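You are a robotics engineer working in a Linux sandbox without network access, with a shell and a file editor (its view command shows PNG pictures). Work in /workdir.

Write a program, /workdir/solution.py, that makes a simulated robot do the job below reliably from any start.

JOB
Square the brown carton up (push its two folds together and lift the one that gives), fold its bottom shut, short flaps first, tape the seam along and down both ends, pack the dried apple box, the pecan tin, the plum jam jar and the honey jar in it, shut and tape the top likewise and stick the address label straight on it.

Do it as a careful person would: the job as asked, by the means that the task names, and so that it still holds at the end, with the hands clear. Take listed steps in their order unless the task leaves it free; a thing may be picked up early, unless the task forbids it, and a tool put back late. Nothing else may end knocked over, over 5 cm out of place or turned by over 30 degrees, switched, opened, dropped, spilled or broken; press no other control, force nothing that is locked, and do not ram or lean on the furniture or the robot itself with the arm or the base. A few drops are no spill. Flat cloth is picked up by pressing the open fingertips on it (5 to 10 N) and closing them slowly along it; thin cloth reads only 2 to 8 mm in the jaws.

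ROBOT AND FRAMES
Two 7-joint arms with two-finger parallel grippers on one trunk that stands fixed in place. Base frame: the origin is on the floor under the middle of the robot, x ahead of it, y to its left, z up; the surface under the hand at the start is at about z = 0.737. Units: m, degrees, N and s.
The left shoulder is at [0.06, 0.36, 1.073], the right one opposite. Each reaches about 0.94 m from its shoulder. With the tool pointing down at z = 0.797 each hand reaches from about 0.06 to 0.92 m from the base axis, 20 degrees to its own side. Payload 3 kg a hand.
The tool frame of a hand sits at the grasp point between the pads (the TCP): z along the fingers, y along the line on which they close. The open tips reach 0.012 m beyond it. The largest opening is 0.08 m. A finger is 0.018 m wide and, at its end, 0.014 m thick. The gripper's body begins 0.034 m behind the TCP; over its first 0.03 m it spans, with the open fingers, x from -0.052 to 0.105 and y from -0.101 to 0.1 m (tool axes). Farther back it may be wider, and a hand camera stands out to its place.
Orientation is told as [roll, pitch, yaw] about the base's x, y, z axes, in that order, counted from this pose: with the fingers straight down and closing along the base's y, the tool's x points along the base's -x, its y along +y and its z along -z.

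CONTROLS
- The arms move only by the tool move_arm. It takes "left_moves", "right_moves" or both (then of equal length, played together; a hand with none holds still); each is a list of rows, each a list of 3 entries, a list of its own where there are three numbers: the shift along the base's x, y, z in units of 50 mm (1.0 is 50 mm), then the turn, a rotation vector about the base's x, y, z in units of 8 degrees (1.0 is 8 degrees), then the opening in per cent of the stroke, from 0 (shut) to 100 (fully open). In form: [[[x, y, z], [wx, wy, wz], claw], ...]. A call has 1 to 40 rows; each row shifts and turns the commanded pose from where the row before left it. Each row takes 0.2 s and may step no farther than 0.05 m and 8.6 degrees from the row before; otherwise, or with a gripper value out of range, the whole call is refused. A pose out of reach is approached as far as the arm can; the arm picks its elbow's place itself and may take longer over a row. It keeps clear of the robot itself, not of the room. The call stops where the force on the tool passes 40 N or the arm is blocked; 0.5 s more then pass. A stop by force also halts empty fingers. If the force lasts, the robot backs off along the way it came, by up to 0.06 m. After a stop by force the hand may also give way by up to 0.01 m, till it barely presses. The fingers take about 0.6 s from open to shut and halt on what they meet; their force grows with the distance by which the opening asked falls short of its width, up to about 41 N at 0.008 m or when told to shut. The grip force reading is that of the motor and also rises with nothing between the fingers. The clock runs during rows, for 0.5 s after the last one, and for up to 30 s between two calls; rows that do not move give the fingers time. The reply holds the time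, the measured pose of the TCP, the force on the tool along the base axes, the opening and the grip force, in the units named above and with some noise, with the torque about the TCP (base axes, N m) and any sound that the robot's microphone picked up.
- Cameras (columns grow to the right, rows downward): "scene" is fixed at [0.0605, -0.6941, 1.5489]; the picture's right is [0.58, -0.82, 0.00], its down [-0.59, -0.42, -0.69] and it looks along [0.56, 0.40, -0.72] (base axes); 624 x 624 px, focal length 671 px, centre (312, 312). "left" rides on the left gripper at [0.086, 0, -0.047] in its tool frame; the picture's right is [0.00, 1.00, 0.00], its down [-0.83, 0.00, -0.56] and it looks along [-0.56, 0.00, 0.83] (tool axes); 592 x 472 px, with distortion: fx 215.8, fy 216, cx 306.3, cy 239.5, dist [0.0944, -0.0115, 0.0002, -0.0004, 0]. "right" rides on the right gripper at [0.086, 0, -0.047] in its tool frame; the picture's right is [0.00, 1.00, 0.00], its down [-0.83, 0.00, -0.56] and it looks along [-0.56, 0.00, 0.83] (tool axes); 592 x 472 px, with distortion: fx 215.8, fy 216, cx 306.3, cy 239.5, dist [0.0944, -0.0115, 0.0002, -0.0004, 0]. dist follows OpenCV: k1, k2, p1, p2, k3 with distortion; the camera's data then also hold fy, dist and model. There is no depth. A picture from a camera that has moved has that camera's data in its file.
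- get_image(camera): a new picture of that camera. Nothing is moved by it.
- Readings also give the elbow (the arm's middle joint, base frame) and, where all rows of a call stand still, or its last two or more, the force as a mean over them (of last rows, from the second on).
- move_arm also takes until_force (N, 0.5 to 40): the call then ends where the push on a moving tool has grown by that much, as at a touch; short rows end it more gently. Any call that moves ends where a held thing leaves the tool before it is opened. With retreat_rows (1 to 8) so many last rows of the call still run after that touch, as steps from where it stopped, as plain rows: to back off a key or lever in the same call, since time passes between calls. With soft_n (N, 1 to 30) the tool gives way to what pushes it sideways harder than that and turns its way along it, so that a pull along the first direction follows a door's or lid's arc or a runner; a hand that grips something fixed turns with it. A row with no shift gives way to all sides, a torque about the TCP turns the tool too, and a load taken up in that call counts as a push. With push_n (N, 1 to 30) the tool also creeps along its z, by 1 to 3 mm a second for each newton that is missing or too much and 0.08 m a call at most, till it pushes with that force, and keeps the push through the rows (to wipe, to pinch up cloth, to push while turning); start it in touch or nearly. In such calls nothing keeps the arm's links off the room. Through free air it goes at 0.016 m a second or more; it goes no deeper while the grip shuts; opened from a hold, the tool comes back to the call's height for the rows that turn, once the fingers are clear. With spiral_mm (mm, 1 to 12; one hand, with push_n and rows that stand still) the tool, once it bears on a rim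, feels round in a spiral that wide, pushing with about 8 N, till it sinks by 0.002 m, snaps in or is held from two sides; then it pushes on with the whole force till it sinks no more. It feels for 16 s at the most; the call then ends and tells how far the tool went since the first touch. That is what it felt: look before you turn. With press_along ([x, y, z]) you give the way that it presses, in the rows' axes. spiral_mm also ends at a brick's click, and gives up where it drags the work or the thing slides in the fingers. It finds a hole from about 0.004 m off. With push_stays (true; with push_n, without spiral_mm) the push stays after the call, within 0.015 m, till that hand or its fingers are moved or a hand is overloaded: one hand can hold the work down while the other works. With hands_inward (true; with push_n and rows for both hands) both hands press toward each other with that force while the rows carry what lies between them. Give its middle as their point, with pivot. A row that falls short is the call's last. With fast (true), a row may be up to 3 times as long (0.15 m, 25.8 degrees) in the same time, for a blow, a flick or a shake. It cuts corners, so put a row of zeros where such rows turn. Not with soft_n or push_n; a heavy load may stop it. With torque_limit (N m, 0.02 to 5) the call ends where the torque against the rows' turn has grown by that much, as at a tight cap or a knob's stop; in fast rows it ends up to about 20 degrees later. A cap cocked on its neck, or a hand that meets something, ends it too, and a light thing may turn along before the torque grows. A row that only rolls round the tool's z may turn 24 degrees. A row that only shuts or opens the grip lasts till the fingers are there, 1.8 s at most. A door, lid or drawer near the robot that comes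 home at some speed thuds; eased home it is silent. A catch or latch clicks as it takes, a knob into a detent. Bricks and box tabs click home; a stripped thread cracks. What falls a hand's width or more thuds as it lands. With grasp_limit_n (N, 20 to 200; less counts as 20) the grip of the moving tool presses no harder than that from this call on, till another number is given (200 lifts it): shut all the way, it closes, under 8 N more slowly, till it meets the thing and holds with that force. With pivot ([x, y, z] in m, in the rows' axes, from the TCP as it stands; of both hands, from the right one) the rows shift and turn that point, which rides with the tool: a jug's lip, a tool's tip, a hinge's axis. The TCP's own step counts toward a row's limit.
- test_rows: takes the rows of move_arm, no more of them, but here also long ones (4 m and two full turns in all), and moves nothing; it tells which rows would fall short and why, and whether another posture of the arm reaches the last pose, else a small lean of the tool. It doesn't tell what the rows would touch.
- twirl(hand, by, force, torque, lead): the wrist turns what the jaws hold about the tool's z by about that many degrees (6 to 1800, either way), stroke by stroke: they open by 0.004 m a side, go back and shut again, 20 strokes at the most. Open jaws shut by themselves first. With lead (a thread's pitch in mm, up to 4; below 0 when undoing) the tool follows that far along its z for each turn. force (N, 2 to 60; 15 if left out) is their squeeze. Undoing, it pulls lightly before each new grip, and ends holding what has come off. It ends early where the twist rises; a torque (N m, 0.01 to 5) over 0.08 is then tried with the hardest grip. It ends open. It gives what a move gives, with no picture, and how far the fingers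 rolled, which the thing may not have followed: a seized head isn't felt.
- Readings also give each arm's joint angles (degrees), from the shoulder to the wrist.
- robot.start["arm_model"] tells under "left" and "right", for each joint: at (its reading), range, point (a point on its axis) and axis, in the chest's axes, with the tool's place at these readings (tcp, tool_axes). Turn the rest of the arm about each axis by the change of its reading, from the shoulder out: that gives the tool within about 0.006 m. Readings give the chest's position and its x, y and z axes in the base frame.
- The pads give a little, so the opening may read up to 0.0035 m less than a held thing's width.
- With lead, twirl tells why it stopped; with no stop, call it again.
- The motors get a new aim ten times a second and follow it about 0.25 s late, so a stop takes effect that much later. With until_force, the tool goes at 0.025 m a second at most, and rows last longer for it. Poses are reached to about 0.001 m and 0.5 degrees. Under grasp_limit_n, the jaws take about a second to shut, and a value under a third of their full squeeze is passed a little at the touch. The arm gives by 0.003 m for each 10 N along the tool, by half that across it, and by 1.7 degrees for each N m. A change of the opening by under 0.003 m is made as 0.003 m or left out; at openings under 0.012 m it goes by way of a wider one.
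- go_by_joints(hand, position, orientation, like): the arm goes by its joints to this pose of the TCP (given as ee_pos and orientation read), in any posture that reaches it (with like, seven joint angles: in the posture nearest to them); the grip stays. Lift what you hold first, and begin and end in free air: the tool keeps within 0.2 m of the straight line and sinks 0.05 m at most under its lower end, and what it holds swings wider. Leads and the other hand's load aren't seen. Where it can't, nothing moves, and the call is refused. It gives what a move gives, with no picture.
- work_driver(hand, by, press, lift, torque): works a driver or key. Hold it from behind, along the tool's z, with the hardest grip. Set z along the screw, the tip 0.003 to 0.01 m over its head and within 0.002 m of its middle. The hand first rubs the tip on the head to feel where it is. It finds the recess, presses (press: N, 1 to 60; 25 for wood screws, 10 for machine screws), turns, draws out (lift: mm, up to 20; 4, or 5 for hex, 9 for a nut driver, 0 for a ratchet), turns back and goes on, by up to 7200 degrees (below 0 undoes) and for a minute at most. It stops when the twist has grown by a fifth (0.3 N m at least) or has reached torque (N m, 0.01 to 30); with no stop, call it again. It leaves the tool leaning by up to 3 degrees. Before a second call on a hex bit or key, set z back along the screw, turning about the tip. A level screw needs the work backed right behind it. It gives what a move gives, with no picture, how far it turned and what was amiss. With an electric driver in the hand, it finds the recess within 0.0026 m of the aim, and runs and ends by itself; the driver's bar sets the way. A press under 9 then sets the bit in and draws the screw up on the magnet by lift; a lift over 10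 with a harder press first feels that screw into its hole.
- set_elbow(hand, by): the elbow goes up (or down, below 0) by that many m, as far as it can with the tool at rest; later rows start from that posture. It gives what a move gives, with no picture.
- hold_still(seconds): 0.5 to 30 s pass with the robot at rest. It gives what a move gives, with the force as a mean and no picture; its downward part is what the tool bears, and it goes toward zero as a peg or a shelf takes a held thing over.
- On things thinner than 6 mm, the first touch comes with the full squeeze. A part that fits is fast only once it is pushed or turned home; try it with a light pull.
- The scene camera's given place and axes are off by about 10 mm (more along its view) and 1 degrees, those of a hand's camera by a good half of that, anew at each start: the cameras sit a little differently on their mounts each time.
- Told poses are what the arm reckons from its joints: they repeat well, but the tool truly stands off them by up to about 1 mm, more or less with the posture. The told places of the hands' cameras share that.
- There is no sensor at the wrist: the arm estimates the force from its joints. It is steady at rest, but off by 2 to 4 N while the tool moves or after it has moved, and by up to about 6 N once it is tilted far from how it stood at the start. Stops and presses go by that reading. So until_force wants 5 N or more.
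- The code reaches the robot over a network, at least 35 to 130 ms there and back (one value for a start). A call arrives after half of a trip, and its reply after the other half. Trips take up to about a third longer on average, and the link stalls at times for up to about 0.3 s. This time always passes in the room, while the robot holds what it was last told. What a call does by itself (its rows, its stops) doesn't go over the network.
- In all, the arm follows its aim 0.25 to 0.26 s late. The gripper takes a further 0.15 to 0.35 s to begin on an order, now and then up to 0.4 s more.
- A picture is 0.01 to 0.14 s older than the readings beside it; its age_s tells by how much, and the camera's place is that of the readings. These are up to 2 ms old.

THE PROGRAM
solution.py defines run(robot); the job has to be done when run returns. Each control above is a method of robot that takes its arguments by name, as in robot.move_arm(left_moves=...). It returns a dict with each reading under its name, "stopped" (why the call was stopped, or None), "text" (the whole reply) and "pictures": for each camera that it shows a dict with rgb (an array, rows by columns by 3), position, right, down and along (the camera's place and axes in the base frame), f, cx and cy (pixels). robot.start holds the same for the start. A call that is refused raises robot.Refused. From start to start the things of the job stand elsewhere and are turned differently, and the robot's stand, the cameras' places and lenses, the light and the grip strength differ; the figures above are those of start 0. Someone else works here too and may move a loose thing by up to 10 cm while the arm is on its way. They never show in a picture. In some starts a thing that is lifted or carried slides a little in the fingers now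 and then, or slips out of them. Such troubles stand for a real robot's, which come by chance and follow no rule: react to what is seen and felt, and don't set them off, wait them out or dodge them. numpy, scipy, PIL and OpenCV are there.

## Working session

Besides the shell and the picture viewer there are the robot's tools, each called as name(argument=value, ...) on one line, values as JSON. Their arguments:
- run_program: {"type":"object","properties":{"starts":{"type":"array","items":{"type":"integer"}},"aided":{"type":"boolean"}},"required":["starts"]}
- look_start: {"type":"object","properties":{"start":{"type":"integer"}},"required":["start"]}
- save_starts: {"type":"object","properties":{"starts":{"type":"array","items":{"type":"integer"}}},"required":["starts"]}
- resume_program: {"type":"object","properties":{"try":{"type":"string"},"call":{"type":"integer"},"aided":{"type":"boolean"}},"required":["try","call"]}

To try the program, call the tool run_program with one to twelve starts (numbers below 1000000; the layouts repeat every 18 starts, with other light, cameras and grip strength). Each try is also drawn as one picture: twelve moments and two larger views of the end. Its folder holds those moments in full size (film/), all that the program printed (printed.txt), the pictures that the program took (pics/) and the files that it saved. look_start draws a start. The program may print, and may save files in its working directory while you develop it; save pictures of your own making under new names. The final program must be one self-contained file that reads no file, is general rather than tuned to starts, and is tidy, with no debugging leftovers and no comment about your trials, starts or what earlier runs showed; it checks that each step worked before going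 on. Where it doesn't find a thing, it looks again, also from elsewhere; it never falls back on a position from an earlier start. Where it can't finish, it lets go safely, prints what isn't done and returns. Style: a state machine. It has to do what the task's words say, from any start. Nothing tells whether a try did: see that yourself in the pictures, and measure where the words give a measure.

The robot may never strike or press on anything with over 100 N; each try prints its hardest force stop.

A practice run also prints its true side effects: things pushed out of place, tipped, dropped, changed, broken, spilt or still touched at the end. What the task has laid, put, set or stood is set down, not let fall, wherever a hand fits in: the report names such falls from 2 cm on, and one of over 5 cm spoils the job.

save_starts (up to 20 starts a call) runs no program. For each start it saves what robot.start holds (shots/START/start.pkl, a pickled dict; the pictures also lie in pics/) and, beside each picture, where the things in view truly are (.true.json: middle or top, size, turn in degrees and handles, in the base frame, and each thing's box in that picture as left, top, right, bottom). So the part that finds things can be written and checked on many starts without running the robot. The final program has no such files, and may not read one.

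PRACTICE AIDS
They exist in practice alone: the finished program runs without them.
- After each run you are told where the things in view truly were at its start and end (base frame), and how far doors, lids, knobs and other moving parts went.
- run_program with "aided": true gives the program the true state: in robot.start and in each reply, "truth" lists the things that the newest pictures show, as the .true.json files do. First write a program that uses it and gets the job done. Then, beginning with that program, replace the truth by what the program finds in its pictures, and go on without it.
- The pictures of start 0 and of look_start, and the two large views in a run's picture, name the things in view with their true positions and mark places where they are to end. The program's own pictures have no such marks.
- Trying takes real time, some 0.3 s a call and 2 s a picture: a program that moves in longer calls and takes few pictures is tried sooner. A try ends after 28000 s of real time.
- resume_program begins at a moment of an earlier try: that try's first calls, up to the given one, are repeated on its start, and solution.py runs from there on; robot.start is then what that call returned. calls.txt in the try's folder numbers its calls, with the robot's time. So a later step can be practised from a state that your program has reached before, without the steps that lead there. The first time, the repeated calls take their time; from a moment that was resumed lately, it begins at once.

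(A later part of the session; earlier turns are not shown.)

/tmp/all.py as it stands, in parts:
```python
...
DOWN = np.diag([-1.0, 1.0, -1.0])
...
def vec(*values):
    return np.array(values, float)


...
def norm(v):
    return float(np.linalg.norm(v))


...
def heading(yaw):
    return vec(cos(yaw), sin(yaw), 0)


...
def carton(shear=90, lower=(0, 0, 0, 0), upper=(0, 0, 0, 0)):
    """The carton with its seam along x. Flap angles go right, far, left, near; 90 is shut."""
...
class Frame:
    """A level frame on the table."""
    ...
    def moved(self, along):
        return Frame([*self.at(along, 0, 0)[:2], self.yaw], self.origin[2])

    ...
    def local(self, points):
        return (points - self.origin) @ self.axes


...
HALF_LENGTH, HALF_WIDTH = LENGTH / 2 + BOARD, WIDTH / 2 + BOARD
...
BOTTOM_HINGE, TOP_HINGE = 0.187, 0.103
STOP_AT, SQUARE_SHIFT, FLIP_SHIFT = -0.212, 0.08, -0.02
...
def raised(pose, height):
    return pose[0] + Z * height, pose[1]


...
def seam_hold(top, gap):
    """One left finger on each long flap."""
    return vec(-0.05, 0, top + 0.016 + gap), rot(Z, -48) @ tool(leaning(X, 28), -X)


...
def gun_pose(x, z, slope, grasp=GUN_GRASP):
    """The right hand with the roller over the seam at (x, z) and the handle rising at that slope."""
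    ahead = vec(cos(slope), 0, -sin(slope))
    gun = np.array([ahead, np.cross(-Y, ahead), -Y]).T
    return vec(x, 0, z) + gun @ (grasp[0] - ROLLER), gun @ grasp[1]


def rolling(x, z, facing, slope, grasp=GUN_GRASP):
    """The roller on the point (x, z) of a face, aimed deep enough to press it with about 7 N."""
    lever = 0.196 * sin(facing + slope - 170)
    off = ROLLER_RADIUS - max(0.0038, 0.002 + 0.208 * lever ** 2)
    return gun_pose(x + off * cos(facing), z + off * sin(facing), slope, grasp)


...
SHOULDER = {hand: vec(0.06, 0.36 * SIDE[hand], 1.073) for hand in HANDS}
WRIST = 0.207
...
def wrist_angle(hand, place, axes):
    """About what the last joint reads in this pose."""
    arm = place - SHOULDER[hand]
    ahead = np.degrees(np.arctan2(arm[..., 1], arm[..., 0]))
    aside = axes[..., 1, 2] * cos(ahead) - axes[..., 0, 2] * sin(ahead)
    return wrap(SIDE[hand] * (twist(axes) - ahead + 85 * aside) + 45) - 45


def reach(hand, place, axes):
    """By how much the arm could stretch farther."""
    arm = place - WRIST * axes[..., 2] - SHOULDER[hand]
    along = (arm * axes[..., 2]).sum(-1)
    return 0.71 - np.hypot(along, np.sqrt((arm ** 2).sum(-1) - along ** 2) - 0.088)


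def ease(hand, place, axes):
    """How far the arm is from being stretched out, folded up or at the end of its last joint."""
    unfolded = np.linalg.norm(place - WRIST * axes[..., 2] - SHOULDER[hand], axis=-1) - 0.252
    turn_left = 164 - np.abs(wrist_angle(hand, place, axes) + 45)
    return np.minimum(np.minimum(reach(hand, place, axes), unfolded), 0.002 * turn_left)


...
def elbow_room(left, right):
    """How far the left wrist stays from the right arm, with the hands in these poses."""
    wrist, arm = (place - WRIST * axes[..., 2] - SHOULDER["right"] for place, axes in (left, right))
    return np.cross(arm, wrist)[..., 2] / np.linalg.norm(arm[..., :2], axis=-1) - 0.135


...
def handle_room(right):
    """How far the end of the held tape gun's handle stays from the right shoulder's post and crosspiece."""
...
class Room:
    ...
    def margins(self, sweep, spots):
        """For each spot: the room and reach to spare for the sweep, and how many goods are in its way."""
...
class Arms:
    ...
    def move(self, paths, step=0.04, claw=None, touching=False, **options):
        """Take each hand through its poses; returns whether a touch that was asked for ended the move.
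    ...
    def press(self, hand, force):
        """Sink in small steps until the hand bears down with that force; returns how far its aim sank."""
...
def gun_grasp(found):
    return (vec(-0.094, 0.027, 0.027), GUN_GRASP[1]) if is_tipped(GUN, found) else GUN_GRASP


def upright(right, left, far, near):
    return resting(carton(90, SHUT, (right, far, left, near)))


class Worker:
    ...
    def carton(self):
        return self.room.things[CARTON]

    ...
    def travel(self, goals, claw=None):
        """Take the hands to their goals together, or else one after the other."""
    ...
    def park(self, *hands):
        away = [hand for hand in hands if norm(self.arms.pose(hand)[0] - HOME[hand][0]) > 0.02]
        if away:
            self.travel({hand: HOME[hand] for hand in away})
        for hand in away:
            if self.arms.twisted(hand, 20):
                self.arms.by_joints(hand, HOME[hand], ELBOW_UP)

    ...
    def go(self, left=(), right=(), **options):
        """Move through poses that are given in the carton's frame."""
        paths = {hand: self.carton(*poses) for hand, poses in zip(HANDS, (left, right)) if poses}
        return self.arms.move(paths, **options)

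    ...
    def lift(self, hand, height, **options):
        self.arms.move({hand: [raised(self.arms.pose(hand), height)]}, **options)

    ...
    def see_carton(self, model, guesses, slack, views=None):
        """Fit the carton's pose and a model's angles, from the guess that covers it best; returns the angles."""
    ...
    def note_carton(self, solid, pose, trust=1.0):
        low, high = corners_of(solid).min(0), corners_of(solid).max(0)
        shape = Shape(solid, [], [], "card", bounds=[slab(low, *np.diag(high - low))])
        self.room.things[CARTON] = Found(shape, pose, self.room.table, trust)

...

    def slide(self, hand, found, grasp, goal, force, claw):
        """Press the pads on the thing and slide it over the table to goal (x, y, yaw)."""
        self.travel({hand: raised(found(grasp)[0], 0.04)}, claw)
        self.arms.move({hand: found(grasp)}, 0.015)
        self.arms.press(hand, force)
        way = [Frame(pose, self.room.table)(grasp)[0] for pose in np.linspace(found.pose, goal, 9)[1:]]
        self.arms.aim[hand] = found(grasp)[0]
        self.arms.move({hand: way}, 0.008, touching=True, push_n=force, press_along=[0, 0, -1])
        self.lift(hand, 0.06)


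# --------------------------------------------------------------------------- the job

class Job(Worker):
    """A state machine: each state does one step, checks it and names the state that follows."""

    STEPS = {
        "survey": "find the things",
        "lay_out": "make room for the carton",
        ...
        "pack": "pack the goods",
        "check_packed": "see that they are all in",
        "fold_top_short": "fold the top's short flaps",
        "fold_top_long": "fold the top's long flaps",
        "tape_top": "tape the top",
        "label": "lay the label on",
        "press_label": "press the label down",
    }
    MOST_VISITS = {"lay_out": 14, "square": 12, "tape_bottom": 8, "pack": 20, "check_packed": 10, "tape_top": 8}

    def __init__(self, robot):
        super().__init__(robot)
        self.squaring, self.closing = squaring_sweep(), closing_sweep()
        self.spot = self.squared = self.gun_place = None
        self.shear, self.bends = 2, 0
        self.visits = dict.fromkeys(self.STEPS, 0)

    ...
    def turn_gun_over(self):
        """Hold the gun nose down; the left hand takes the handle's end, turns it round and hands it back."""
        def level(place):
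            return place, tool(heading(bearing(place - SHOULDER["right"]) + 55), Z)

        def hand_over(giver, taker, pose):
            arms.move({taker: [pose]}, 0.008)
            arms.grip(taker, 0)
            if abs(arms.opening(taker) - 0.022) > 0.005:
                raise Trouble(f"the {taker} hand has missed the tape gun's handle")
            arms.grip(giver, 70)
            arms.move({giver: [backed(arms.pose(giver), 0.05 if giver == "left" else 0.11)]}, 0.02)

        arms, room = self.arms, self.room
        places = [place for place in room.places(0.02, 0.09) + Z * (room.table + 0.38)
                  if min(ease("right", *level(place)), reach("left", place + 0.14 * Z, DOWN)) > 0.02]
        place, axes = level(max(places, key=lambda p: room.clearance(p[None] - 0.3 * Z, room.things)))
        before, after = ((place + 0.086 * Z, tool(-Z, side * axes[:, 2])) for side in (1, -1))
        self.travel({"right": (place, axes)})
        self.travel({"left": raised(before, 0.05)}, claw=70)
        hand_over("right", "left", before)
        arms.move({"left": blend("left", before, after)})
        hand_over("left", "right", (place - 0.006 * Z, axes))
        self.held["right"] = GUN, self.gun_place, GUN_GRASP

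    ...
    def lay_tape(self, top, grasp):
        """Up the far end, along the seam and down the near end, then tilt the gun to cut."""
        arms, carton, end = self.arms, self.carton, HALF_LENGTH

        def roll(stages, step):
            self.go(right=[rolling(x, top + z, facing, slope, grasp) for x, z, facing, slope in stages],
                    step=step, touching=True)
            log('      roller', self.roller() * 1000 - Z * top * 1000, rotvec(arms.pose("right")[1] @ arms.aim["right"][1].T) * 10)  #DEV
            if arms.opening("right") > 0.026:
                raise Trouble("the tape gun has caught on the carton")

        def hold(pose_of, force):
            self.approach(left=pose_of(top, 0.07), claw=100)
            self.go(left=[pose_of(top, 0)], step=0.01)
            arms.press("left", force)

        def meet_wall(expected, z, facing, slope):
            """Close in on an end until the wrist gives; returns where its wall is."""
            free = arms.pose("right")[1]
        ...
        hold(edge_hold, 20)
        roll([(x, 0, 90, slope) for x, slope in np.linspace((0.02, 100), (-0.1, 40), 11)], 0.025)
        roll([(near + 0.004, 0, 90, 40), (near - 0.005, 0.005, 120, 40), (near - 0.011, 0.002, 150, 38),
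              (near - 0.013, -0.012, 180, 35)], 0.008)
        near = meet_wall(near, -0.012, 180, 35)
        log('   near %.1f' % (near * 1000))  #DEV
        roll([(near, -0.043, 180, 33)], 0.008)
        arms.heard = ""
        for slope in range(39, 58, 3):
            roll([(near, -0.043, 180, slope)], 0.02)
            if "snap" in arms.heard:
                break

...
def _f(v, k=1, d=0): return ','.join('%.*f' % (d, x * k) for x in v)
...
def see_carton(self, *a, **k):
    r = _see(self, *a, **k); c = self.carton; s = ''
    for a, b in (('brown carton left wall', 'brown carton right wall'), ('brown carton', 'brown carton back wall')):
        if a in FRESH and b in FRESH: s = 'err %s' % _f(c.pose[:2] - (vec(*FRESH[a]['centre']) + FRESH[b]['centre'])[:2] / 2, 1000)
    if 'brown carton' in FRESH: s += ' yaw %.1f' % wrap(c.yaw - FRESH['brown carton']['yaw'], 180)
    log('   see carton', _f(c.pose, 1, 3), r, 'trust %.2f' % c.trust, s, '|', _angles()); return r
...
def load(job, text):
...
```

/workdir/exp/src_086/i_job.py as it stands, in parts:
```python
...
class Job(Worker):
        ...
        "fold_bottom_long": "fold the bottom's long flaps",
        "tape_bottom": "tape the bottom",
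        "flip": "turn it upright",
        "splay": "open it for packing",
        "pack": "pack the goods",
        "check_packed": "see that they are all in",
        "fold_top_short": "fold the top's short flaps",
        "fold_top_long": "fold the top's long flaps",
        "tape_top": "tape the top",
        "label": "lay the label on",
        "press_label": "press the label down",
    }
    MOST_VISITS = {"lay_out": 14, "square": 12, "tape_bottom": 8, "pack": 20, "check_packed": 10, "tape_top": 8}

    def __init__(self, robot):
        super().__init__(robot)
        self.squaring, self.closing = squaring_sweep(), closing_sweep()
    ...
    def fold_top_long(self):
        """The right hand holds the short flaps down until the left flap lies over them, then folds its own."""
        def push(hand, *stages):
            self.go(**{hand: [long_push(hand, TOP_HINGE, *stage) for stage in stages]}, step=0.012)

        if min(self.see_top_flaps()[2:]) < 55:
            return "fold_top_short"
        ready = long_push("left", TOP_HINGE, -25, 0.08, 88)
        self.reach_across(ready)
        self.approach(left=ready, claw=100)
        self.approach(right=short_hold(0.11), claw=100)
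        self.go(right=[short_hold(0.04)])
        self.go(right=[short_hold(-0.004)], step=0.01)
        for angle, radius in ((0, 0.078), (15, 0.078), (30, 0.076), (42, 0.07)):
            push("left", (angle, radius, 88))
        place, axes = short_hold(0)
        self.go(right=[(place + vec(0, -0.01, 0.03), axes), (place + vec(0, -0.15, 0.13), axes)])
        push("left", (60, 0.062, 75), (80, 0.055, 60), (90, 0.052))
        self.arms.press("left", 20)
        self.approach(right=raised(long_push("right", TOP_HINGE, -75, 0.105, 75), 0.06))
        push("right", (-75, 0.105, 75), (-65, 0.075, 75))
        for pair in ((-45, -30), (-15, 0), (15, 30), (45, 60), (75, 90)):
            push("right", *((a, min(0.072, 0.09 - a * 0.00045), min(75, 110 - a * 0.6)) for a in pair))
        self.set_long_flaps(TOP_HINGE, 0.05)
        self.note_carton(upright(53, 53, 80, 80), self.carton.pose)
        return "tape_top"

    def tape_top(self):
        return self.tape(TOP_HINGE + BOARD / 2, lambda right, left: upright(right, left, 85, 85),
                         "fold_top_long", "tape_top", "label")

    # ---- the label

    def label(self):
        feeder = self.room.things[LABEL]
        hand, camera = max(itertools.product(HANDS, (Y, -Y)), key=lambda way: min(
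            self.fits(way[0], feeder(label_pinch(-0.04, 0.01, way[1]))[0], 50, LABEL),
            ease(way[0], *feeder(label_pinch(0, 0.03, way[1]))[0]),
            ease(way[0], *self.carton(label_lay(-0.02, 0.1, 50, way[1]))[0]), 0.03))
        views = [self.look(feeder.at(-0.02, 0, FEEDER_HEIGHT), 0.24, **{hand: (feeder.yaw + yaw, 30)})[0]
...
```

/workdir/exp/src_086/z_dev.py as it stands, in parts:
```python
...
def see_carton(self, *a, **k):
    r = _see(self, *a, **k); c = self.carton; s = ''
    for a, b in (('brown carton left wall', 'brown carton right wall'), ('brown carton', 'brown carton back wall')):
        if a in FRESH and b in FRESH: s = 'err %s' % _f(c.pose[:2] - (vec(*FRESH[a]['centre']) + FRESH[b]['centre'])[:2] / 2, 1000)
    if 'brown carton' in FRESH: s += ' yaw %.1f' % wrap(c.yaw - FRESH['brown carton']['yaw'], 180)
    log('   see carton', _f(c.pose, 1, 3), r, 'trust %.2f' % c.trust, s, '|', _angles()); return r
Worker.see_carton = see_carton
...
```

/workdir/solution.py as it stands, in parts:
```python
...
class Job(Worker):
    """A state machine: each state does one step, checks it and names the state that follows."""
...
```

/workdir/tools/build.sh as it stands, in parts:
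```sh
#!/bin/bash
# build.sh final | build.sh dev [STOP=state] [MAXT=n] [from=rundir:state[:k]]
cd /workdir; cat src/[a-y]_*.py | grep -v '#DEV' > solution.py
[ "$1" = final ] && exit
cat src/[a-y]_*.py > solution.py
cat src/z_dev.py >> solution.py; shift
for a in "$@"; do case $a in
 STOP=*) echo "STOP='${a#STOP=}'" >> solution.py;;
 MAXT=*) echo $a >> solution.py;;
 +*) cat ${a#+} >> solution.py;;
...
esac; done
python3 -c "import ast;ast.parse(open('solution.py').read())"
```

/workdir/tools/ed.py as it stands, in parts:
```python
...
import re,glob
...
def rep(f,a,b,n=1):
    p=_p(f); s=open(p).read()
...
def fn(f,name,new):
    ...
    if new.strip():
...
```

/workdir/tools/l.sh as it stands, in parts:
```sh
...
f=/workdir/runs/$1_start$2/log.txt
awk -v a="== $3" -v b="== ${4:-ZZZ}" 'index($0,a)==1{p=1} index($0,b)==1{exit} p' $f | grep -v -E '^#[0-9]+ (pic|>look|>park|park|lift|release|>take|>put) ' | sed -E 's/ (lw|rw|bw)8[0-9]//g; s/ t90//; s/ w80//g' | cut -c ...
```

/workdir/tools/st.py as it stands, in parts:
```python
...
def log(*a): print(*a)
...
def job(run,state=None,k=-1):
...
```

```bash
cd /workdir/tools; cat > /tmp/e1.py <<'EOF'
from ed import *
rep('h','vec(-0.094, 0.027, 0.027)','vec(-0.1, 0.027, 0.027)')
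rep('i','place + 0.086 * Z','place + 0.079 * Z')
rep('i','(place - 0.006 * Z, axes)','(place - 0.012 * Z, axes)')
rep('i','''"tape_bottom": 8, "pack": 20, "check_packed": 10, "tape_top": 8}''','''"tape_bottom": 14, "pack": 20, "check_packed": 10, "tape_top": 14}''')
fn('h','slide','''
    def slide(self, hand, found, grasp, goal, force, claw):
        """Press the pads on the thing and slide it over the table to goal (x, y, yaw).

        A wide thing turns with the pads only while it glides, so a sharp turn is made in small circles.
        """
        change = goal - found.pose
        circles = max(0, round((0.012 * abs(change[2]) - norm(change[:2])) / 0.05))
        way = [found.pose + share * change + 0.009 * heading(360 * circles * share) * min(circles, 1)
               for share in np.linspace(0, 1, 9 + 8 * circles)[1:-1]]
        self.travel({hand: raised(found(grasp)[0], 0.04)}, claw)
        self.arms.move({hand: found(grasp)}, 0.015)
        self.arms.press(hand, force)
        self.arms.aim[hand] = found(grasp)[0]
        self.arms.move({hand: [Frame(pose, self.room.table)(grasp)[0] for pose in (*way, goal)]}, 0.008,
                       touching=True, push_n=force, press_along=[0, 0, -1])
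        self.lift(hand, 0.06)
''')
rep('i','''        arms, carton, end = self.arms, self.carton, HALF_LENGTH

        def roll(stages, step):
            self.go(right=[rolling(x, top + z, facing, slope, grasp) for x, z, facing, slope in stages],
                    step=step, touching=True)
''','''        arms, carton, end = self.arms, self.carton, HALF_LENGTH
        flattest = max(range(33, 42, 2), key=lambda slope: min(
            0.008, ease("right", *carton(gun_pose(-end - 0.025, top, slope, grasp))[0])))
        log('   flattest', flattest)  #DEV

        def roll(stages, step):
            self.go(right=[rolling(x, top + z, facing, max(slope, flattest), grasp) for x, z, facing, slope in stages],
                    step=step, touching=True)
''')
rep('i','for slope in range(39, 58, 3):','for slope in range(42, 58, 3):')
EOF
python3 /tmp/e1.py 2>&1 || (cp /tmp/e1.py ./_e1.py && python3 _e1.py; rm _e1.py)
cat > /tmp/t.py <<'EOF'
exec(open('/workdir/tools/st.py').read())
for p in ((0.608,-0.268,-13.6),(0.62,-0.258,-10.8),(0.64,-0.26,-10),(0.58,-0.22,5),(0.5,-0.2,10),(0.7,-0.1,20)):
    f=Frame(p,0.737)
    for top in (0.105,0.189):
        print(p,top,[[int(1000*ease("right",*f(gun_pose(x,top+z,s))[0])) for s in range(33,42,2)] for x,z in ((-HALF_LENGTH-0.025,0),(-HALF_LENGTH-0.012,-0.043))])
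EOF
python3 /tmp/t.py; git -C /workdir status 2>/dev/null | head -3; diff -r /workdir/src /workdir/exp/src_086 | head -80
```

```text
Traceback (most recent call last):
  File "/tmp/e1.py", line 1, in <module>
    from ed import *
ModuleNotFoundError: No module named 'ed'
(0.608, -0.268, -13.6) 0.105 [[-13, -10, -7, -4, -1], [18, 20, 22, 24, 27]]
(0.608, -0.268, -13.6) 0.189 [[-33, -29, -24, -19, -14], [-14, -10, -6, -2, 1]]
(0.62, -0.258, -10.8) 0.105 [[5, 7, 10, 13, 17], [35, 37, 39, 42, 44]]
(0.62, -0.258, -10.8) 0.189 [[-13, -9, -4, 0, 5], [5, 8, 12, 16, 21]]
(0.64, -0.26, -10) 0.105 [[26, 29, 32, 35, 39], [55, 57, 60, 62, 65]]
(0.64, -0.26, -10) 0.189 [[9, 13, 18, 23, 28], [27, 31, 35, 39, 44]]
(0.58, -0.22, 5) 0.105 [[28, 30, 33, 36, 39], [56, 57, 59, 62, 64]]
(0.58, -0.22, 5) 0.189 [[10, 14, 19, 23, 28], [28, 31, 34, 38, 42]]
(0.5, -0.2, 10) 0.105 [[-20, -19, -17, -15, -12], [9, 10, 11, 12, 14]]
(0.5, -0.2, 10) 0.189 [[-41, -38, -34, -30, -25], [-24, -21, -18, -15, -12]]
(0.7, -0.1, 20) 0.105 [[195, 198, 201, 205, 209], [218, 220, 223, 226, 230]]
(0.7, -0.1, 20) 0.189 [[184, 188, 193, 197, 202], [200, 203, 207, 211, 216]]
diff -r /workdir/src/h_worker.py /workdir/exp/src_086/h_worker.py
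24c24
<     return (vec(-0.1, 0.027, 0.027), GUN_GRASP[1]) if is_tipped(GUN, found) else GUN_GRASP
---
>     return (vec(-0.094, 0.027, 0.027), GUN_GRASP[1]) if is_tipped(GUN, found) else GUN_GRASP
364,371c364
<         """Press the pads on the thing and slide it over the table to goal (x, y, yaw).
< 
<         A wide thing turns with the pads only while it glides, so a sharp turn is made in small circles.
<         """
<         change = goal - found.pose
<         circles = max(0, round((0.012 * abs(change[2]) - norm(change[:2])) / 0.05))
<         way = [found.pose + share * change + 0.009 * heading(360 * circles * share) * min(circles, 1)
<                for share in np.linspace(0, 1, 9 + 8 * circles)[1:-1]]
---
>         """Press the pads on the thing and slide it over the table to goal (x, y, yaw)."""
374a368
>         way = [Frame(pose, self.room.table)(grasp)[0] for pose in np.linspace(found.pose, goal, 9)[1:]]
376,377c370
<         self.arms.move({hand: [Frame(pose, self.room.table)(grasp)[0] for pose in (*way, goal)]}, 0.008,
<                        touching=True, push_n=force, press_along=[0, 0, -1])
---
>         self.arms.move({hand: way}, 0.008, touching=True, push_n=force, press_along=[0, 0, -1])
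diff -r /workdir/src/i_job.py /workdir/exp/src_086/i_job.py
26c26
<     MOST_VISITS = {"lay_out": 14, "square": 12, "tape_bottom": 14, "pack": 20, "check_packed": 10, "tape_top": 14}
---
>     MOST_VISITS = {"lay_out": 14, "square": 12, "tape_bottom": 8, "pack": 20, "check_packed": 10, "tape_top": 8}
413c413
<         before, after = ((place + 0.079 * Z, tool(-Z, side * axes[:, 2])) for side in (1, -1))
---
>         before, after = ((place + 0.086 * Z, tool(-Z, side * axes[:, 2])) for side in (1, -1))
418c418
<         hand_over("left", "right", (place - 0.012 * Z, axes))
---
>         hand_over("left", "right", (place - 0.006 * Z, axes))
441,443d440
<         flattest = max(range(33, 42, 2), key=lambda slope: min(
<             0.008, ease("right", *carton(gun_pose(-end - 0.025, top, slope, grasp))[0])))
<         log('   flattest', flattest)  #DEV
446c443
<             self.go(right=[rolling(x, top + z, facing, max(slope, flattest), grasp) for x, z, facing, slope in stages],
---
>             self.go(right=[rolling(x, top + z, facing, slope, grasp) for x, z, facing, slope in stages],
489c486
<         for slope in range(42, 58, 3):
---
>         for slope in range(39, 58, 3):
```

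```bash
cd /workdir; ls runs/086_start2013 | head; head -c 1500 runs/086_start2013/printed.txt; grep -n -i "reach" runs/086_start2013/calls.txt | head -5 | cut -c1-400; sed -n 500,503p runs/086_start2013/calls.txt | cut -c1-300
```

```text
calls.txt
film
film.png
pics
printed.txt
solution.py
Trying to tape the top: the right hand did not get where it was sent
Trying to tape the top: the right hand did not get where it was sent
Trying to tape the top: the right hand did not get where it was sent
Trying to tape the top: the right hand did not get where it was sent
Trying to tape the top: the right hand did not get where it was sent
Trying to tape the top: the right hand did not get where it was sent
Trying to tape the top: the right hand did not get where it was sent
Trying to tape the top: the right hand did not get where it was sent
Not done: tape the top; lay the label on; press the label down
500 1044.3 s get_image
501 1045.6 s move_arm
502 1045.6 s get_image
503 1048.2 s move_arm
```

```bash
cd /workdir; cat > /tmp/t.py <<'EOF'
exec(open('/workdir/tools/st.py').read())
import json
for f in glob.glob('/workdir/runs/086_start2013/pics/*right.json')[:1]: print(f)
for tb in (0.727,0.747):
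  for p in ((0.608,-0.268,-13.6),(0.62,-0.258,-10.8)):
    f=Frame(p,tb); top=0.105
    for x,z,s in ((-0.129,0.012,40),(-0.14,0.006,38),(-0.145,-0.012,35),(-0.136,-0.043,33),(-0.145,-0.012,41),(-0.136,-0.043,41)):
        place,axes=f(gun_pose(x,top+z,s))[0]
        print(tb,p,x,z,s,'reach %.0f unf %.0f j7 %.1f left %.1f handle %.0f'%(1000*reach('right',place,axes),1000*(norm(place-WRIST*axes[:,2]-SHOULDER['right'])-.252),wrist_angle('right',place,axes),164-abs(wrist_angle('right',place,axes)+45),1000*handle_room((place,axes))))
EOF
python3 /tmp/t.py; python3 - <<'EOF'
import pickle
s=pickle.load(open('/workdir/shots/0/start.pkl','rb'))
m=s['arm_model']['right']
print(m.keys() if isinstance(m,dict) else m)
for j in m['joints']: print(j)
EOF
```

```text
/workdir/runs/086_start2013/pics/371_right.json
0.727 (0.608, -0.268, -13.6) -0.129 0.012 40 reach 531 unf 15 j7 16.0 left 103.0 handle 153
0.727 (0.608, -0.268, -13.6) -0.14 0.006 38 reach 542 unf 3 j7 17.7 left 101.3 handle 141
0.727 (0.608, -0.268, -13.6) -0.145 -0.012 35 reach 544 unf 2 j7 17.8 left 101.2 handle 135
0.727 (0.608, -0.268, -13.6) -0.136 -0.043 33 reach 522 unf 24 j7 14.7 left 104.3 handle 150
0.727 (0.608, -0.268, -13.6) -0.145 -0.012 41 reach 536 unf 10 j7 20.0 left 99.0 handle 146
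0.727 (0.608, -0.268, -13.6) -0.136 -0.043 41 reach 514 unf 32 j7 18.0 left 101.0 handle 160
0.727 (0.62, -0.258, -10.8) -0.129 0.012 40 reach 512 unf 34 j7 8.6 left 110.4 handle 159
0.727 (0.62, -0.258, -10.8) -0.14 0.006 38 reach 524 unf 22 j7 9.8 left 109.2 handle 145
0.727 (0.62, -0.258, -10.8) -0.145 -0.012 35 reach 526 unf 20 j7 9.5 left 109.5 handle 138
0.727 (0.62, -0.258, -10.8) -0.136 -0.043 33 reach 505 unf 41 j7 6.5 left 112.5 handle 153
0.727 (0.62, -0.258, -10.8) -0.145 -0.012 41 reach 518 unf 28 j7 12.2 left 106.8 handle 151
0.727 (0.62, -0.258, -10.8) -0.136 -0.043 41 reach 497 unf 49 j7 10.4 left 108.6 handle 165
0.747 (0.608, -0.268, -13.6) -0.129 0.012 40 reach 536 unf 10 j7 16.0 left 103.0 handle 153
0.747 (0.608, -0.268, -13.6) -0.14 0.006 38 reach 549 unf -3 j7 17.7 left 101.3 handle 139
0.747 (0.608, -0.268, -13.6) -0.145 -0.012 35 reach 552 unf -6 j7 17.8 left 101.2 handle 131
0.747 (0.608, -0.268, -13.6) -0.136 -0.043 33 reach 532 unf 13 j7 14.7 left 104.3 handle 143
0.747 (0.608, -0.268, -13.6) -0.145 -0.012 41 reach 543 unf 3 j7 20.0 left 99.0 handle 144
0.747 (0.608, -0.268, -13.6) -0.136 -0.043 41 reach 523 unf 23 j7 18.0 left 101.0 handle 155
0.747 (0.62, -0.258, -10.8) -0.129 0.012 40 reach 517 unf 29 j7 8.6 left 110.4 handle 158
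0.747 (0.62, -0.258, -10.8) -0.14 0.006 38 reach 530 unf 16 j7 9.8 left 109.2 handle 143
0.747 (0.62, -0.258, -10.8) -0.145 -0.012 35 reach 534 unf 12 j7 9.5 left 109.5 handle 134
0.747 (0.62, -0.258, -10.8) -0.136 -0.043 33 reach 515 unf 31 j7 6.5 left 112.5 handle 146
0.747 (0.62, -0.258, -10.8) -0.145 -0.012 41 reach 524 unf 22 j7 12.2 left 106.8 handle 149
0.747 (0.62, -0.258, -10.8) -0.136 -0.043 41 reach 505 unf 41 j7 10.4 left 108.6 handle 160
dict_keys(['at', 'range', 'point', 'axis', 'slides', 'tcp', 'tool_axes'])
  File "<stdin>", line 5, in <module>
KeyError: 'joints'
```

```bash
cd /workdir; cat > /tmp/t.py <<'EOF'
exec(open('/workdir/tools/st.py').read())
for d in sorted(glob.glob('/workdir/runs/07[3-9]_*')+glob.glob('/workdir/runs/08*')):
    run=d.split('/')[-1]
    try: j=job(run,'label',0)
    except Exception as e: continue
    c=j.carton; sp=Frame(j.spot,j.room.table).moved(FLIP_SHIFT)
    top=0.105
    e=lambda f:[1000*ease('right',*f(gun_pose(x,top+z,s))[0]) for x,z,s in ((-0.145,-0.012,35),(0.147,-0.044,97))]+[1000*elbow_room(*f(seam_hold(0, 0), gun_pose(0.17, 0, 97)))]
    m=j.room.margins(j.closing,np.array([j.spot]))[0][0],j.room.margins(j.closing,np.array([c.moved(-FLIP_SHIFT).pose]))[0][0]
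    print(run,int(run.split('start')[1])%18,'drift',_f(sp.local(c.origin)[:2],1000),'%.1f'%(c.yaw-sp.yaw),'plan',_f(e(sp)),'now',_f(e(c)),'margin',_f(m,1000))
EOF
python3 /tmp/t.py
```

```text
073_start1009 1 drift 9,-2 -0.0 plan 23,58,100 now 32,49,100 margin 20,11
073_start1022 14 drift 3,-1 -0.7 plan 58,98,8 now 57,96,11 margin 8,9
073_start1026 0 drift 4,-5 -0.5 plan 18,64,98 now 21,61,98 margin 19,19
073_start1028 2 drift -6,-7 -2.3 plan 20,67,91 now 7,79,97 margin 21,8
073_start1031 5 drift 1,0 0.3 plan 22,55,110 now 25,53,109 margin 16,14
073_start1032 6 drift 5,-1 -1.3 plan 15,85,71 now 12,84,77 margin 7,7
073_start1036 10 drift 4,-3 -0.9 plan 23,74,82 now 23,72,84 margin 20,18
073_start1038 12 drift -3,-6 0.5 plan 17,57,134 now 17,58,129 margin 18,16
073_start1042 16 drift 2,-10 -0.5 plan 15,59,147 now 15,58,145 margin 16,13
078_start1080 0 drift 0,-6 -0.6 plan 20,64,98 now 19,65,98 margin 19,16
078_start1083 3 drift -1,-11 -1.5 plan 19,55,145 now 14,61,146 margin 17,13
078_start1084 4 drift -13,-3 -0.5 plan 32,45,161 now 18,60,162 margin 11,2
078_start1087 7 drift 4,-7 -0.9 plan 21,84,67 now 23,82,68 margin 17,15
078_start1088 8 drift -4,-6 -1.3 plan 17,63,110 now 9,70,112 margin 15,10
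078_start1089 9 drift -3,-11 -1.3 plan 20,76,77 now 16,80,76 margin 20,17
078_start1091 11 drift -0,-9 -2.1 plan 32,62,76 now 25,67,81 margin 22,18
078_start1093 13 drift 10,-5 -0.6 plan 46,57,66 now 54,47,67 margin 21,13
078_start1095 15 drift 22,-23 10.1 plan 17,54,148 now 82,-2,93 margin 15,-40
078_start1097 17 drift -6,-9 -0.5 plan 9,88,78 now 6,93,75 margin 5,-3
085_start1108 10 drift 1,-9 -1.9 plan 23,75,77 now 18,78,80 margin 19,13
085_start1111 13 drift 0,-7 -1.5 plan 29,66,77 now 25,68,80 margin 21,21
085_start1112 14 drift 3,-11 -0.1 plan 55,99,8 now 65,92,3 margin 8,1
085_start1113 15 drift 20,-18 5.0 plan 24,51,143 now 64,13,113 margin 17,-20
085_start1115 17 drift 2,-9 -0.4 plan 14,86,78 now 18,84,75 margin 6,-3
085_start1116 0 drift -3,-9 0.9 plan 19,62,109 now 23,61,101 margin 20,14
085_start1117 1 drift -1,-6 -0.7 plan 23,59,105 now 21,62,105 margin 24,21
085_start1118 2 drift 1,-10 0.0 plan 33,56,91 now 37,54,86 margin 22,19
085_start1119 3 drift -12,-8 -1.7 plan 23,53,136 now 6,71,139 margin 19,4
085_start1120 4 drift -6,-9 -1.5 plan 26,49,162 now 15,61,164 margin 11,6
```

```bash
cd /workdir; for r in 085_start1113 078_start1095; do echo $r; grep -E "^== |see carton" runs/$r/log.txt | sed -n '/== turn/,$p' | cut -c1-60 | paste -s -d' ' | sed -E 's/ +/ /g; s/ t[0-9]+ real[0-9]+//g; s/\[[^]=]*\]?//g; s/see carton//g; s/trust[^=]*//g' | fold -w 220; done
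```

```text
085_start1113
== turn @174  0.613,-0.277,-96.645  tru == turn @185  0.643,-0.231,-7.723  trus == fold_bottom_long @188 == tape_bottom @198  0.642,-0.230,-8.336  == tape_bottom @257  0.642,-0.230,-8.118  == flip @267  0.642,-0.230,-8.1
86  == flip @289  0.625,-0.227,-8.813  == splay @292  0.623,-0.227,-8.855  trus  0.622,-0.227,-8.255  == pack @310  0.622,-0.228,-8.292  == check_packed @337 == pack @339 == pack @353  0.621,-0.228,-8.388  == check_packe
d @379 == pack @381 == pack @394  0.637,-0.243,-0.903  == check_packed @414 == pack @416 == pack @430  0.638,-0.243,-1.282  == check_packed @448 == fold_top_short @450  0.638,-0.243,-1.369   0.635,-0.245,-2.172  == fold_
top_long @482  0.637,-0.242,-2.364  == tape_top @511  0.638,-0.248,-2.513  == tape_top @572  0.638,-0.248,-2.454  == label @582 == press_label @604
078_start1095
== turn @213  0.609,-0.249,-95.147  tru == turn @224  0.643,-0.221,-7.090  trus == fold_bottom_long @227 == tape_bottom @237  0.640,-0.222,-7.434  == tape_bottom @296  0.644,-0.221,-6.135  == flip @306  0.644,-0.221,-6.1
00  == flip @328  0.625,-0.219,-6.180  == splay @331  0.622,-0.219,-6.046  trus  0.623,-0.220,-5.455  == pack @349  0.623,-0.220,-5.522  == check_packed @377 == pack @379 == pack @393  0.621,-0.220,-5.685  == check_packe
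d @418 == pack @420 == pack @433  0.640,-0.238,3.588  t == check_packed @453 == pack @455 == pack @469  0.639,-0.238,3.734  t == check_packed @487 == fold_top_short @489  0.639,-0.238,3.734  t  0.637,-0.241,2.685  t == f
old_top_long @521  0.639,-0.239,2.484  t == tape_top @550  0.639,-0.243,2.617  == tape_top @611  0.639,-0.243,2.552  == label @621 == press_label @644
```

```bash
cd /workdir; sed -n '/== pack @353/,/== check_packed @414/p' runs/085_start1113/log.txt | sed -E 's/ (lw|rw|bw)8[0-9]//g; s/ t90//; s/ w80//g' | cut -c1-170 | head -75
```

```text
== pack @353 t737 real834
#354 >look L 634,52,1026 F2,0,-2 c611,-313,784 y171  
#355 pic left
   see pecan tin 0.655,0.041,2.195 trust 0.97 shape0 err -1,0 0.2 
#356 >look L 540,-109,1130 F-0,-1,0 | R 539,-345,1130 F0,-1,-0 ftf-48 c611,-313,784 y171  
#357 pic left
#358 pic right
   see carton 0.621,-0.228,-8.388 [-48.1   0.8  -0.6  78. ] trust 0.76 err 1,-1 yaw 0.6 | ftf-48
#359 >park L 370,499,1100 F-0,1,-1 ftf-48 c611,-313,784 y171  
#360 park L 370,500,1100 F0,1,0 ftf-48 c611,-313,784 y171  GO_BY_JOINTS
    joints -24,-39,-0,150,-0,69,-24
#361 >hover R 662,42,838 F-1,-1,0 c611,-313,784 y171  
#362 pic right
   see pecan tin 0.654,0.042,181.829 trust 0.97 shape0 err -2,1 -0.2 
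#363 >hover R 660,42,818 F0,0,-0 w67 c611,-313,784 y171  
#364 take R 660,42,757 F-0,0,1 w67 c611,-313,784 y171  
#365 take R 660,42,758 F-0,-0,-0 w54 c611,-313,784 y171  
#366 take R 661,42,788 F0,1,-2 w54 c611,-313,784 y171  
#367 >approach R 620,-255,976 F1,-0,-1 w54 ftf-48 c611,-313,784 y171  
#368 pack_box R 620,-255,821 F0,-0,-2 w54 ftf-48 c611,-313,784 y171  
#369 lower_gently R 620,-255,783 F-0,0,-1 w54 ftf-48 c611,-313,784 y171  
#370 pack_box R 636,-258,770 F0,-1,-0 w54 ftf-48 c613,-314,784 y172  
#371 release R 636,-258,770 F0,-1,1 w68 ftf-48 c613,-314,784 y172  
#372 pack_box R 628,-256,803 F0,-1,-0 w68 ftf-48 c613,-314,784 y172  
#373 pack_box R 593,-250,797 F1,-1,-0 w0 ftf-48 c613,-314,784 y172  
#374 pack_box R 593,-250,797 F1,-1,-0 w0 ftf-48 c613,-314,784 y172  
#375 pack_box R 625,-256,768 F-1,-1,0 w0 ftf-48 c613,-314,784 y172  
#376 pack_box R 624,-256,768 F-1,-1,0 w40 ftf-48 c613,-314,784 y172  
#377 pack_box R 624,-256,768 F-1,-1,0 ftf-48 c613,-314,784 y172  
#378 pack_box R 630,-257,768 F-2,-0,0 ftf-48 c613,-314,784 y172  
#379 pack_box R 617,-254,962 F-1,0,-2 w72 ftf-48 c613,-314,784 y172  
== check_packed @379 t788 real886
#380 >look R 618,-254,948 F-1,-2,1 ftf-48 c613,-314,784 y172  
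#381 pic right
   see pecan tin 0.714,-0.265,83.194 trust 0.78 shape0 err 3,-2 0.2 
== pack @381 t790 real888
#382 >look R 786,-412,1004 F-0,-0,0 ftf-48 c613,-314,784 y172  
#383 pic right
   see plum jam jar 0.904,-0.421,-0.765 trust 0.82 shape0 err 4,-1 0.0 
#384 >hover R 871,-400,847 F0,-0,-0 ftf-48 c613,-314,784 y172  
#385 pic right
   see plum jam jar 0.900,-0.421,-0.221 trust 0.74 shape0 err 0,-1 0.0 
#386 >hover R 874,-406,831 F-0,-1,-1 w64 ftf-48 c613,-314,784 y172  
#387 take R 899,-422,777 F0,-0,-1 w64 ftf-61 ltf-7 c633,-327,788 y178 !! the right forearm leant on something, up to 4 N 
    joints -2,70,-2,59,-26,27,-131
#388 take R 900,-422,777 F1,-1,-1 w50 ftf-61 ltf-6 c638,-329,784 y179  
    joints -2,70,-2,59,-26,27,-132
#389 take R 887,-413,803 F0,-1,-2 w50 ftf-48 c638,-329,784 y179  
    joints -1,63,-3,68,-27,25,-130
#390 >put R 689,-32,866 F-1,-1,-2 w50 c638,-329,784 y179  
#391 >put R 688,-32,805 F0,-1,-3 w50 c638,-329,784 y179  
#392 put R 701,-40,777 F-1,-1,-2 w50 c638,-329,784 y179  
#393 release R 701,-40,777 F-1,-1,-1 w70 c638,-329,784 y179  
#394 put R 669,-23,838 F0,0,-1 w70 c638,-329,784 y179  
== pack @394 t826 real930
#395 >park R 390,-640,1101 F-0,-1,0 w70 ftf-48 c638,-329,784 y179  
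#396 park R 390,-640,1100 F0,-1,1 w70 ftf-48 c638,-329,784 y179  GO_BY_JOINTS
    joints -9,-24,-28,136,-13,66,-30
#397 >look L 636,0,1018 F-0,-0,0 c638,-329,784 y179  
#398 pic left
   see plum jam jar 0.699,-0.040,1.376 trust 0.89 shape0 err -1,0 0.0 
#399 >look L 538,-110,1131 F-0,-1,0 | R 540,-346,1131 F-1,-0,0 ftf-48 c638,-329,784 y179  
#400 pic left
#401 pic right
   see carton 0.637,-0.243,-0.903 [-48.2   0.6  -2.   78. ] trust 0.83 err -0,-1 yaw 0.1 | ftf-48
#402 >park L 370,501,1100 F-0,0,-0 ftf-48 c638,-329,784 y179  
#403 >hover R 680,-32,855 F-0,-1,-1 c638,-329,784 y179  
#404 pic right
   see plum jam jar 0.699,-0.039,-2.285 trust 0.85 shape0 err -1,1 0.0 
#405 >hover R 684,-38,836 F-1,-2,-1 w64 c638,-329,784 y179  
#406 take R 699,-39,777 F-0,-0,-1 w64 c638,-329,784 y179  
#407 take R 699,-39,777 F0,0,-1 w50 c638,-329,784 y179  
#408 take R 691,-39,807 F-2,-1,-3 w50 c638,-329,784 y179  
#409 >approach R 638,-202,996 F-1,-2,-1 w50 ftf-48 c638,-329,784 y179  
#410 pack_jar R 638,-202,843 F-2,-2,-1 w50  c638,-329,784 y179  
```

```bash
cd /workdir/tools; cat > _e.py <<'EOF'
from ed import *
rep('i','''        flattest = max(range(33, 42, 2), key=lambda slope: min(
            0.008, ease("right", *carton(gun_pose(-end - 0.025, top, slope, grasp))[0])))
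''','''        flattest = max((33, 37, 39, 41), key=lambda slope: min(
            0.004, ease("right", *carton(gun_pose(-0.143, top - 0.012, slope, grasp))[0])))
''')
rep('i','''        self.note_carton(upright(53, 53, 80, 80), self.carton.pose)
        return "tape_top"
''','''        self.note_carton(upright(53, 53, 80, 80), self.carton.pose)
        return "line_up"

    def line_up(self):
        """Slide the carton back to the work spot if it has been pushed to where the tape gun cannot get round it."""
        self.see_carton(lambda: upright(53, 53, 85, 85), [()], ())
        (now, best), _ = self.room.margins(self.closing, np.array([self.carton.moved(-FLIP_SHIFT).pose, self.spot]))
        if now > min(0.003, best - 0.01 * self.visits["line_up"]):
            return "tape_top"
        spot = Frame(self.spot, 0).moved(FLIP_SHIFT).pose
        self.park("left")
        self.slide("right", self.carton, (Z * (TOP_HINGE + 0.018), DOWN), spot, 15, 100)
        self.note_carton(upright(53, 53, 80, 80), spot)
        return "line_up"
''')
rep('i','''        "tape_top": "tape the top",''','''        "line_up": "line it up for taping",
        "tape_top": "tape the top",''')
EOF
python3 _e.py; rm _e.py; grep -h -A4 "== tape_top" ../runs/085*/log.txt | grep "see carton" | cut -c1-150 | head -24
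```

```text
   see carton 0.542,-0.213,8.250 [50.7 56.1] trust 0.93 err -1,-0 yaw 0.2 | btf53 ftf53 ltf88 rtf88
   see carton 0.542,-0.213,8.126 [84.3 89.8] trust 0.93 err -1,-0 yaw 0.1 | 
   see carton 0.571,-0.297,-1.611 [89.3 89.8] trust 0.80 err 1,-0 yaw 0.4 | btf53 ftf53 ltf88 lw87 rtf88
   see carton 0.503,-0.392,2.459 [52.6 54.5] trust 0.83 err 1,-1 yaw 0.5 | btf53 ftf53 ltf88 rtf88
   see carton 0.503,-0.392,2.439 [85.8 90.1] trust 0.86 err 1,-0 yaw 0.4 | 
   see carton 0.638,-0.248,-2.513 [89.1 89.4] trust 0.81 err 0,-1 yaw 0.5 | btf53 ftf53 ltf88 rtf88
   see carton 0.638,-0.248,-2.454 [85.9 90.1] trust 0.87 err 0,-1 yaw 0.5 | 
   see carton 0.543,-0.251,4.559 [54.1 89.9] trust 0.87 err 0,-0 yaw 0.6 | btf53 ftf53 ltf88 rtf88
   see carton 0.543,-0.251,4.623 [84.5 91.4] trust 0.90 err -0,-0 yaw 0.6 | 
   see carton 0.567,-0.191,5.939 [50.9 55.6] trust 0.93 err -1,-1 yaw -0.1 | btf53 ftf53 ltf88 rtf88
   see carton 0.568,-0.191,5.926 [84.8 90.2] trust 0.90 err -1,-1 yaw -0.1 | 
   see carton 0.589,-0.266,-3.164 [51.7 57. ] trust 0.94 err 1,-0 yaw -0.2 | btf53 ftf53 ltf88 rtf88
   see carton 0.589,-0.265,-3.224 [86.2 90.1] trust 0.90 err 0,0 yaw -0.2 | 
   see carton 0.553,-0.164,12.517 [50.7 55.3] trust 0.90 err -1,-1 yaw 0.5 | btf53 ftf53 ltf88 rtf88
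   see carton 0.553,-0.164,12.543 [84.1 90.7] trust 0.90 err -1,-1 yaw 0.5 | lw87
   see carton 0.598,-0.225,-6.838 [87.4 88.6] trust 0.69 err -1,0 yaw 0.2 | btf53 ftf53 ltf88 lw87 rtf88
   see carton 0.597,-0.225,-6.657 [84.  90.8] trust 0.77 err -1,0 yaw 0.3 | lw87
   see carton 0.634,-0.244,-14.012 [51.4 57.3] trust 0.80 err 1,-0 yaw -0.0 | btf53 ftf53 ltf88 lw87 rtf88
   see carton 0.633,-0.243,-13.955 [84.  91.7] trust 0.77 err -1,1 yaw 0.0 | lw87
```

```bash
cd /workdir/tools; cat > _e.py <<'EOF'
from ed import *
rep('i','self.see_carton(lambda: upright(53, 53, 85, 85), [()], ())','self.see_carton(lambda angle: upright(angle, angle, 85, 85), [(53,)], [6])')
rep('i',"""        log('   flattest', flattest)  #DEV
""","""        flattest = globals().get('FORCE_SLOPE', flattest); log('   flattest', flattest)  #DEV
""")
EOF
python3 _e.py; rm _e.py; cd ..; cat > exp/shove.py <<'EOF'

_lu = Job.line_up
def line_up(self):
    if self.visits['line_up'] == 1:
        rng = np.random.default_rng(int(1e6 * self.room.table))
        self.see_carton(lambda angle: upright(angle, angle, 85, 85), [(53,)], [6])
        spot = self.carton.pose + rng.choice([-1, 1], 3) * (0.025, 0.012, 7)
        log('SHOVE', _f(self.carton.pose, 1, 3), _f(spot, 1, 3), 'home', _f(Frame(self.spot, 0).moved(FLIP_SHIFT).pose, 1, 3))
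        self.park("left")
        self.slide("right", self.carton, (Z * (TOP_HINGE + 0.018), DOWN), spot, 15, 100)
        self.note_carton(upright(53, 53, 80, 80), spot)
    return _lu(self)
Job.line_up = line_up
FORCE_SLOPE = 41
EOF
tools/build.sh dev MAXT=6 +exp/shove.py; tail -5 solution.py
```

```text
        self.slide("right", self.carton, (Z * (TOP_HINGE + 0.018), DOWN), spot, 15, 100)
        self.note_carton(upright(53, 53, 80, 80), spot)
    return _lu(self)
Job.line_up = line_up
FORCE_SLOPE = 41
```

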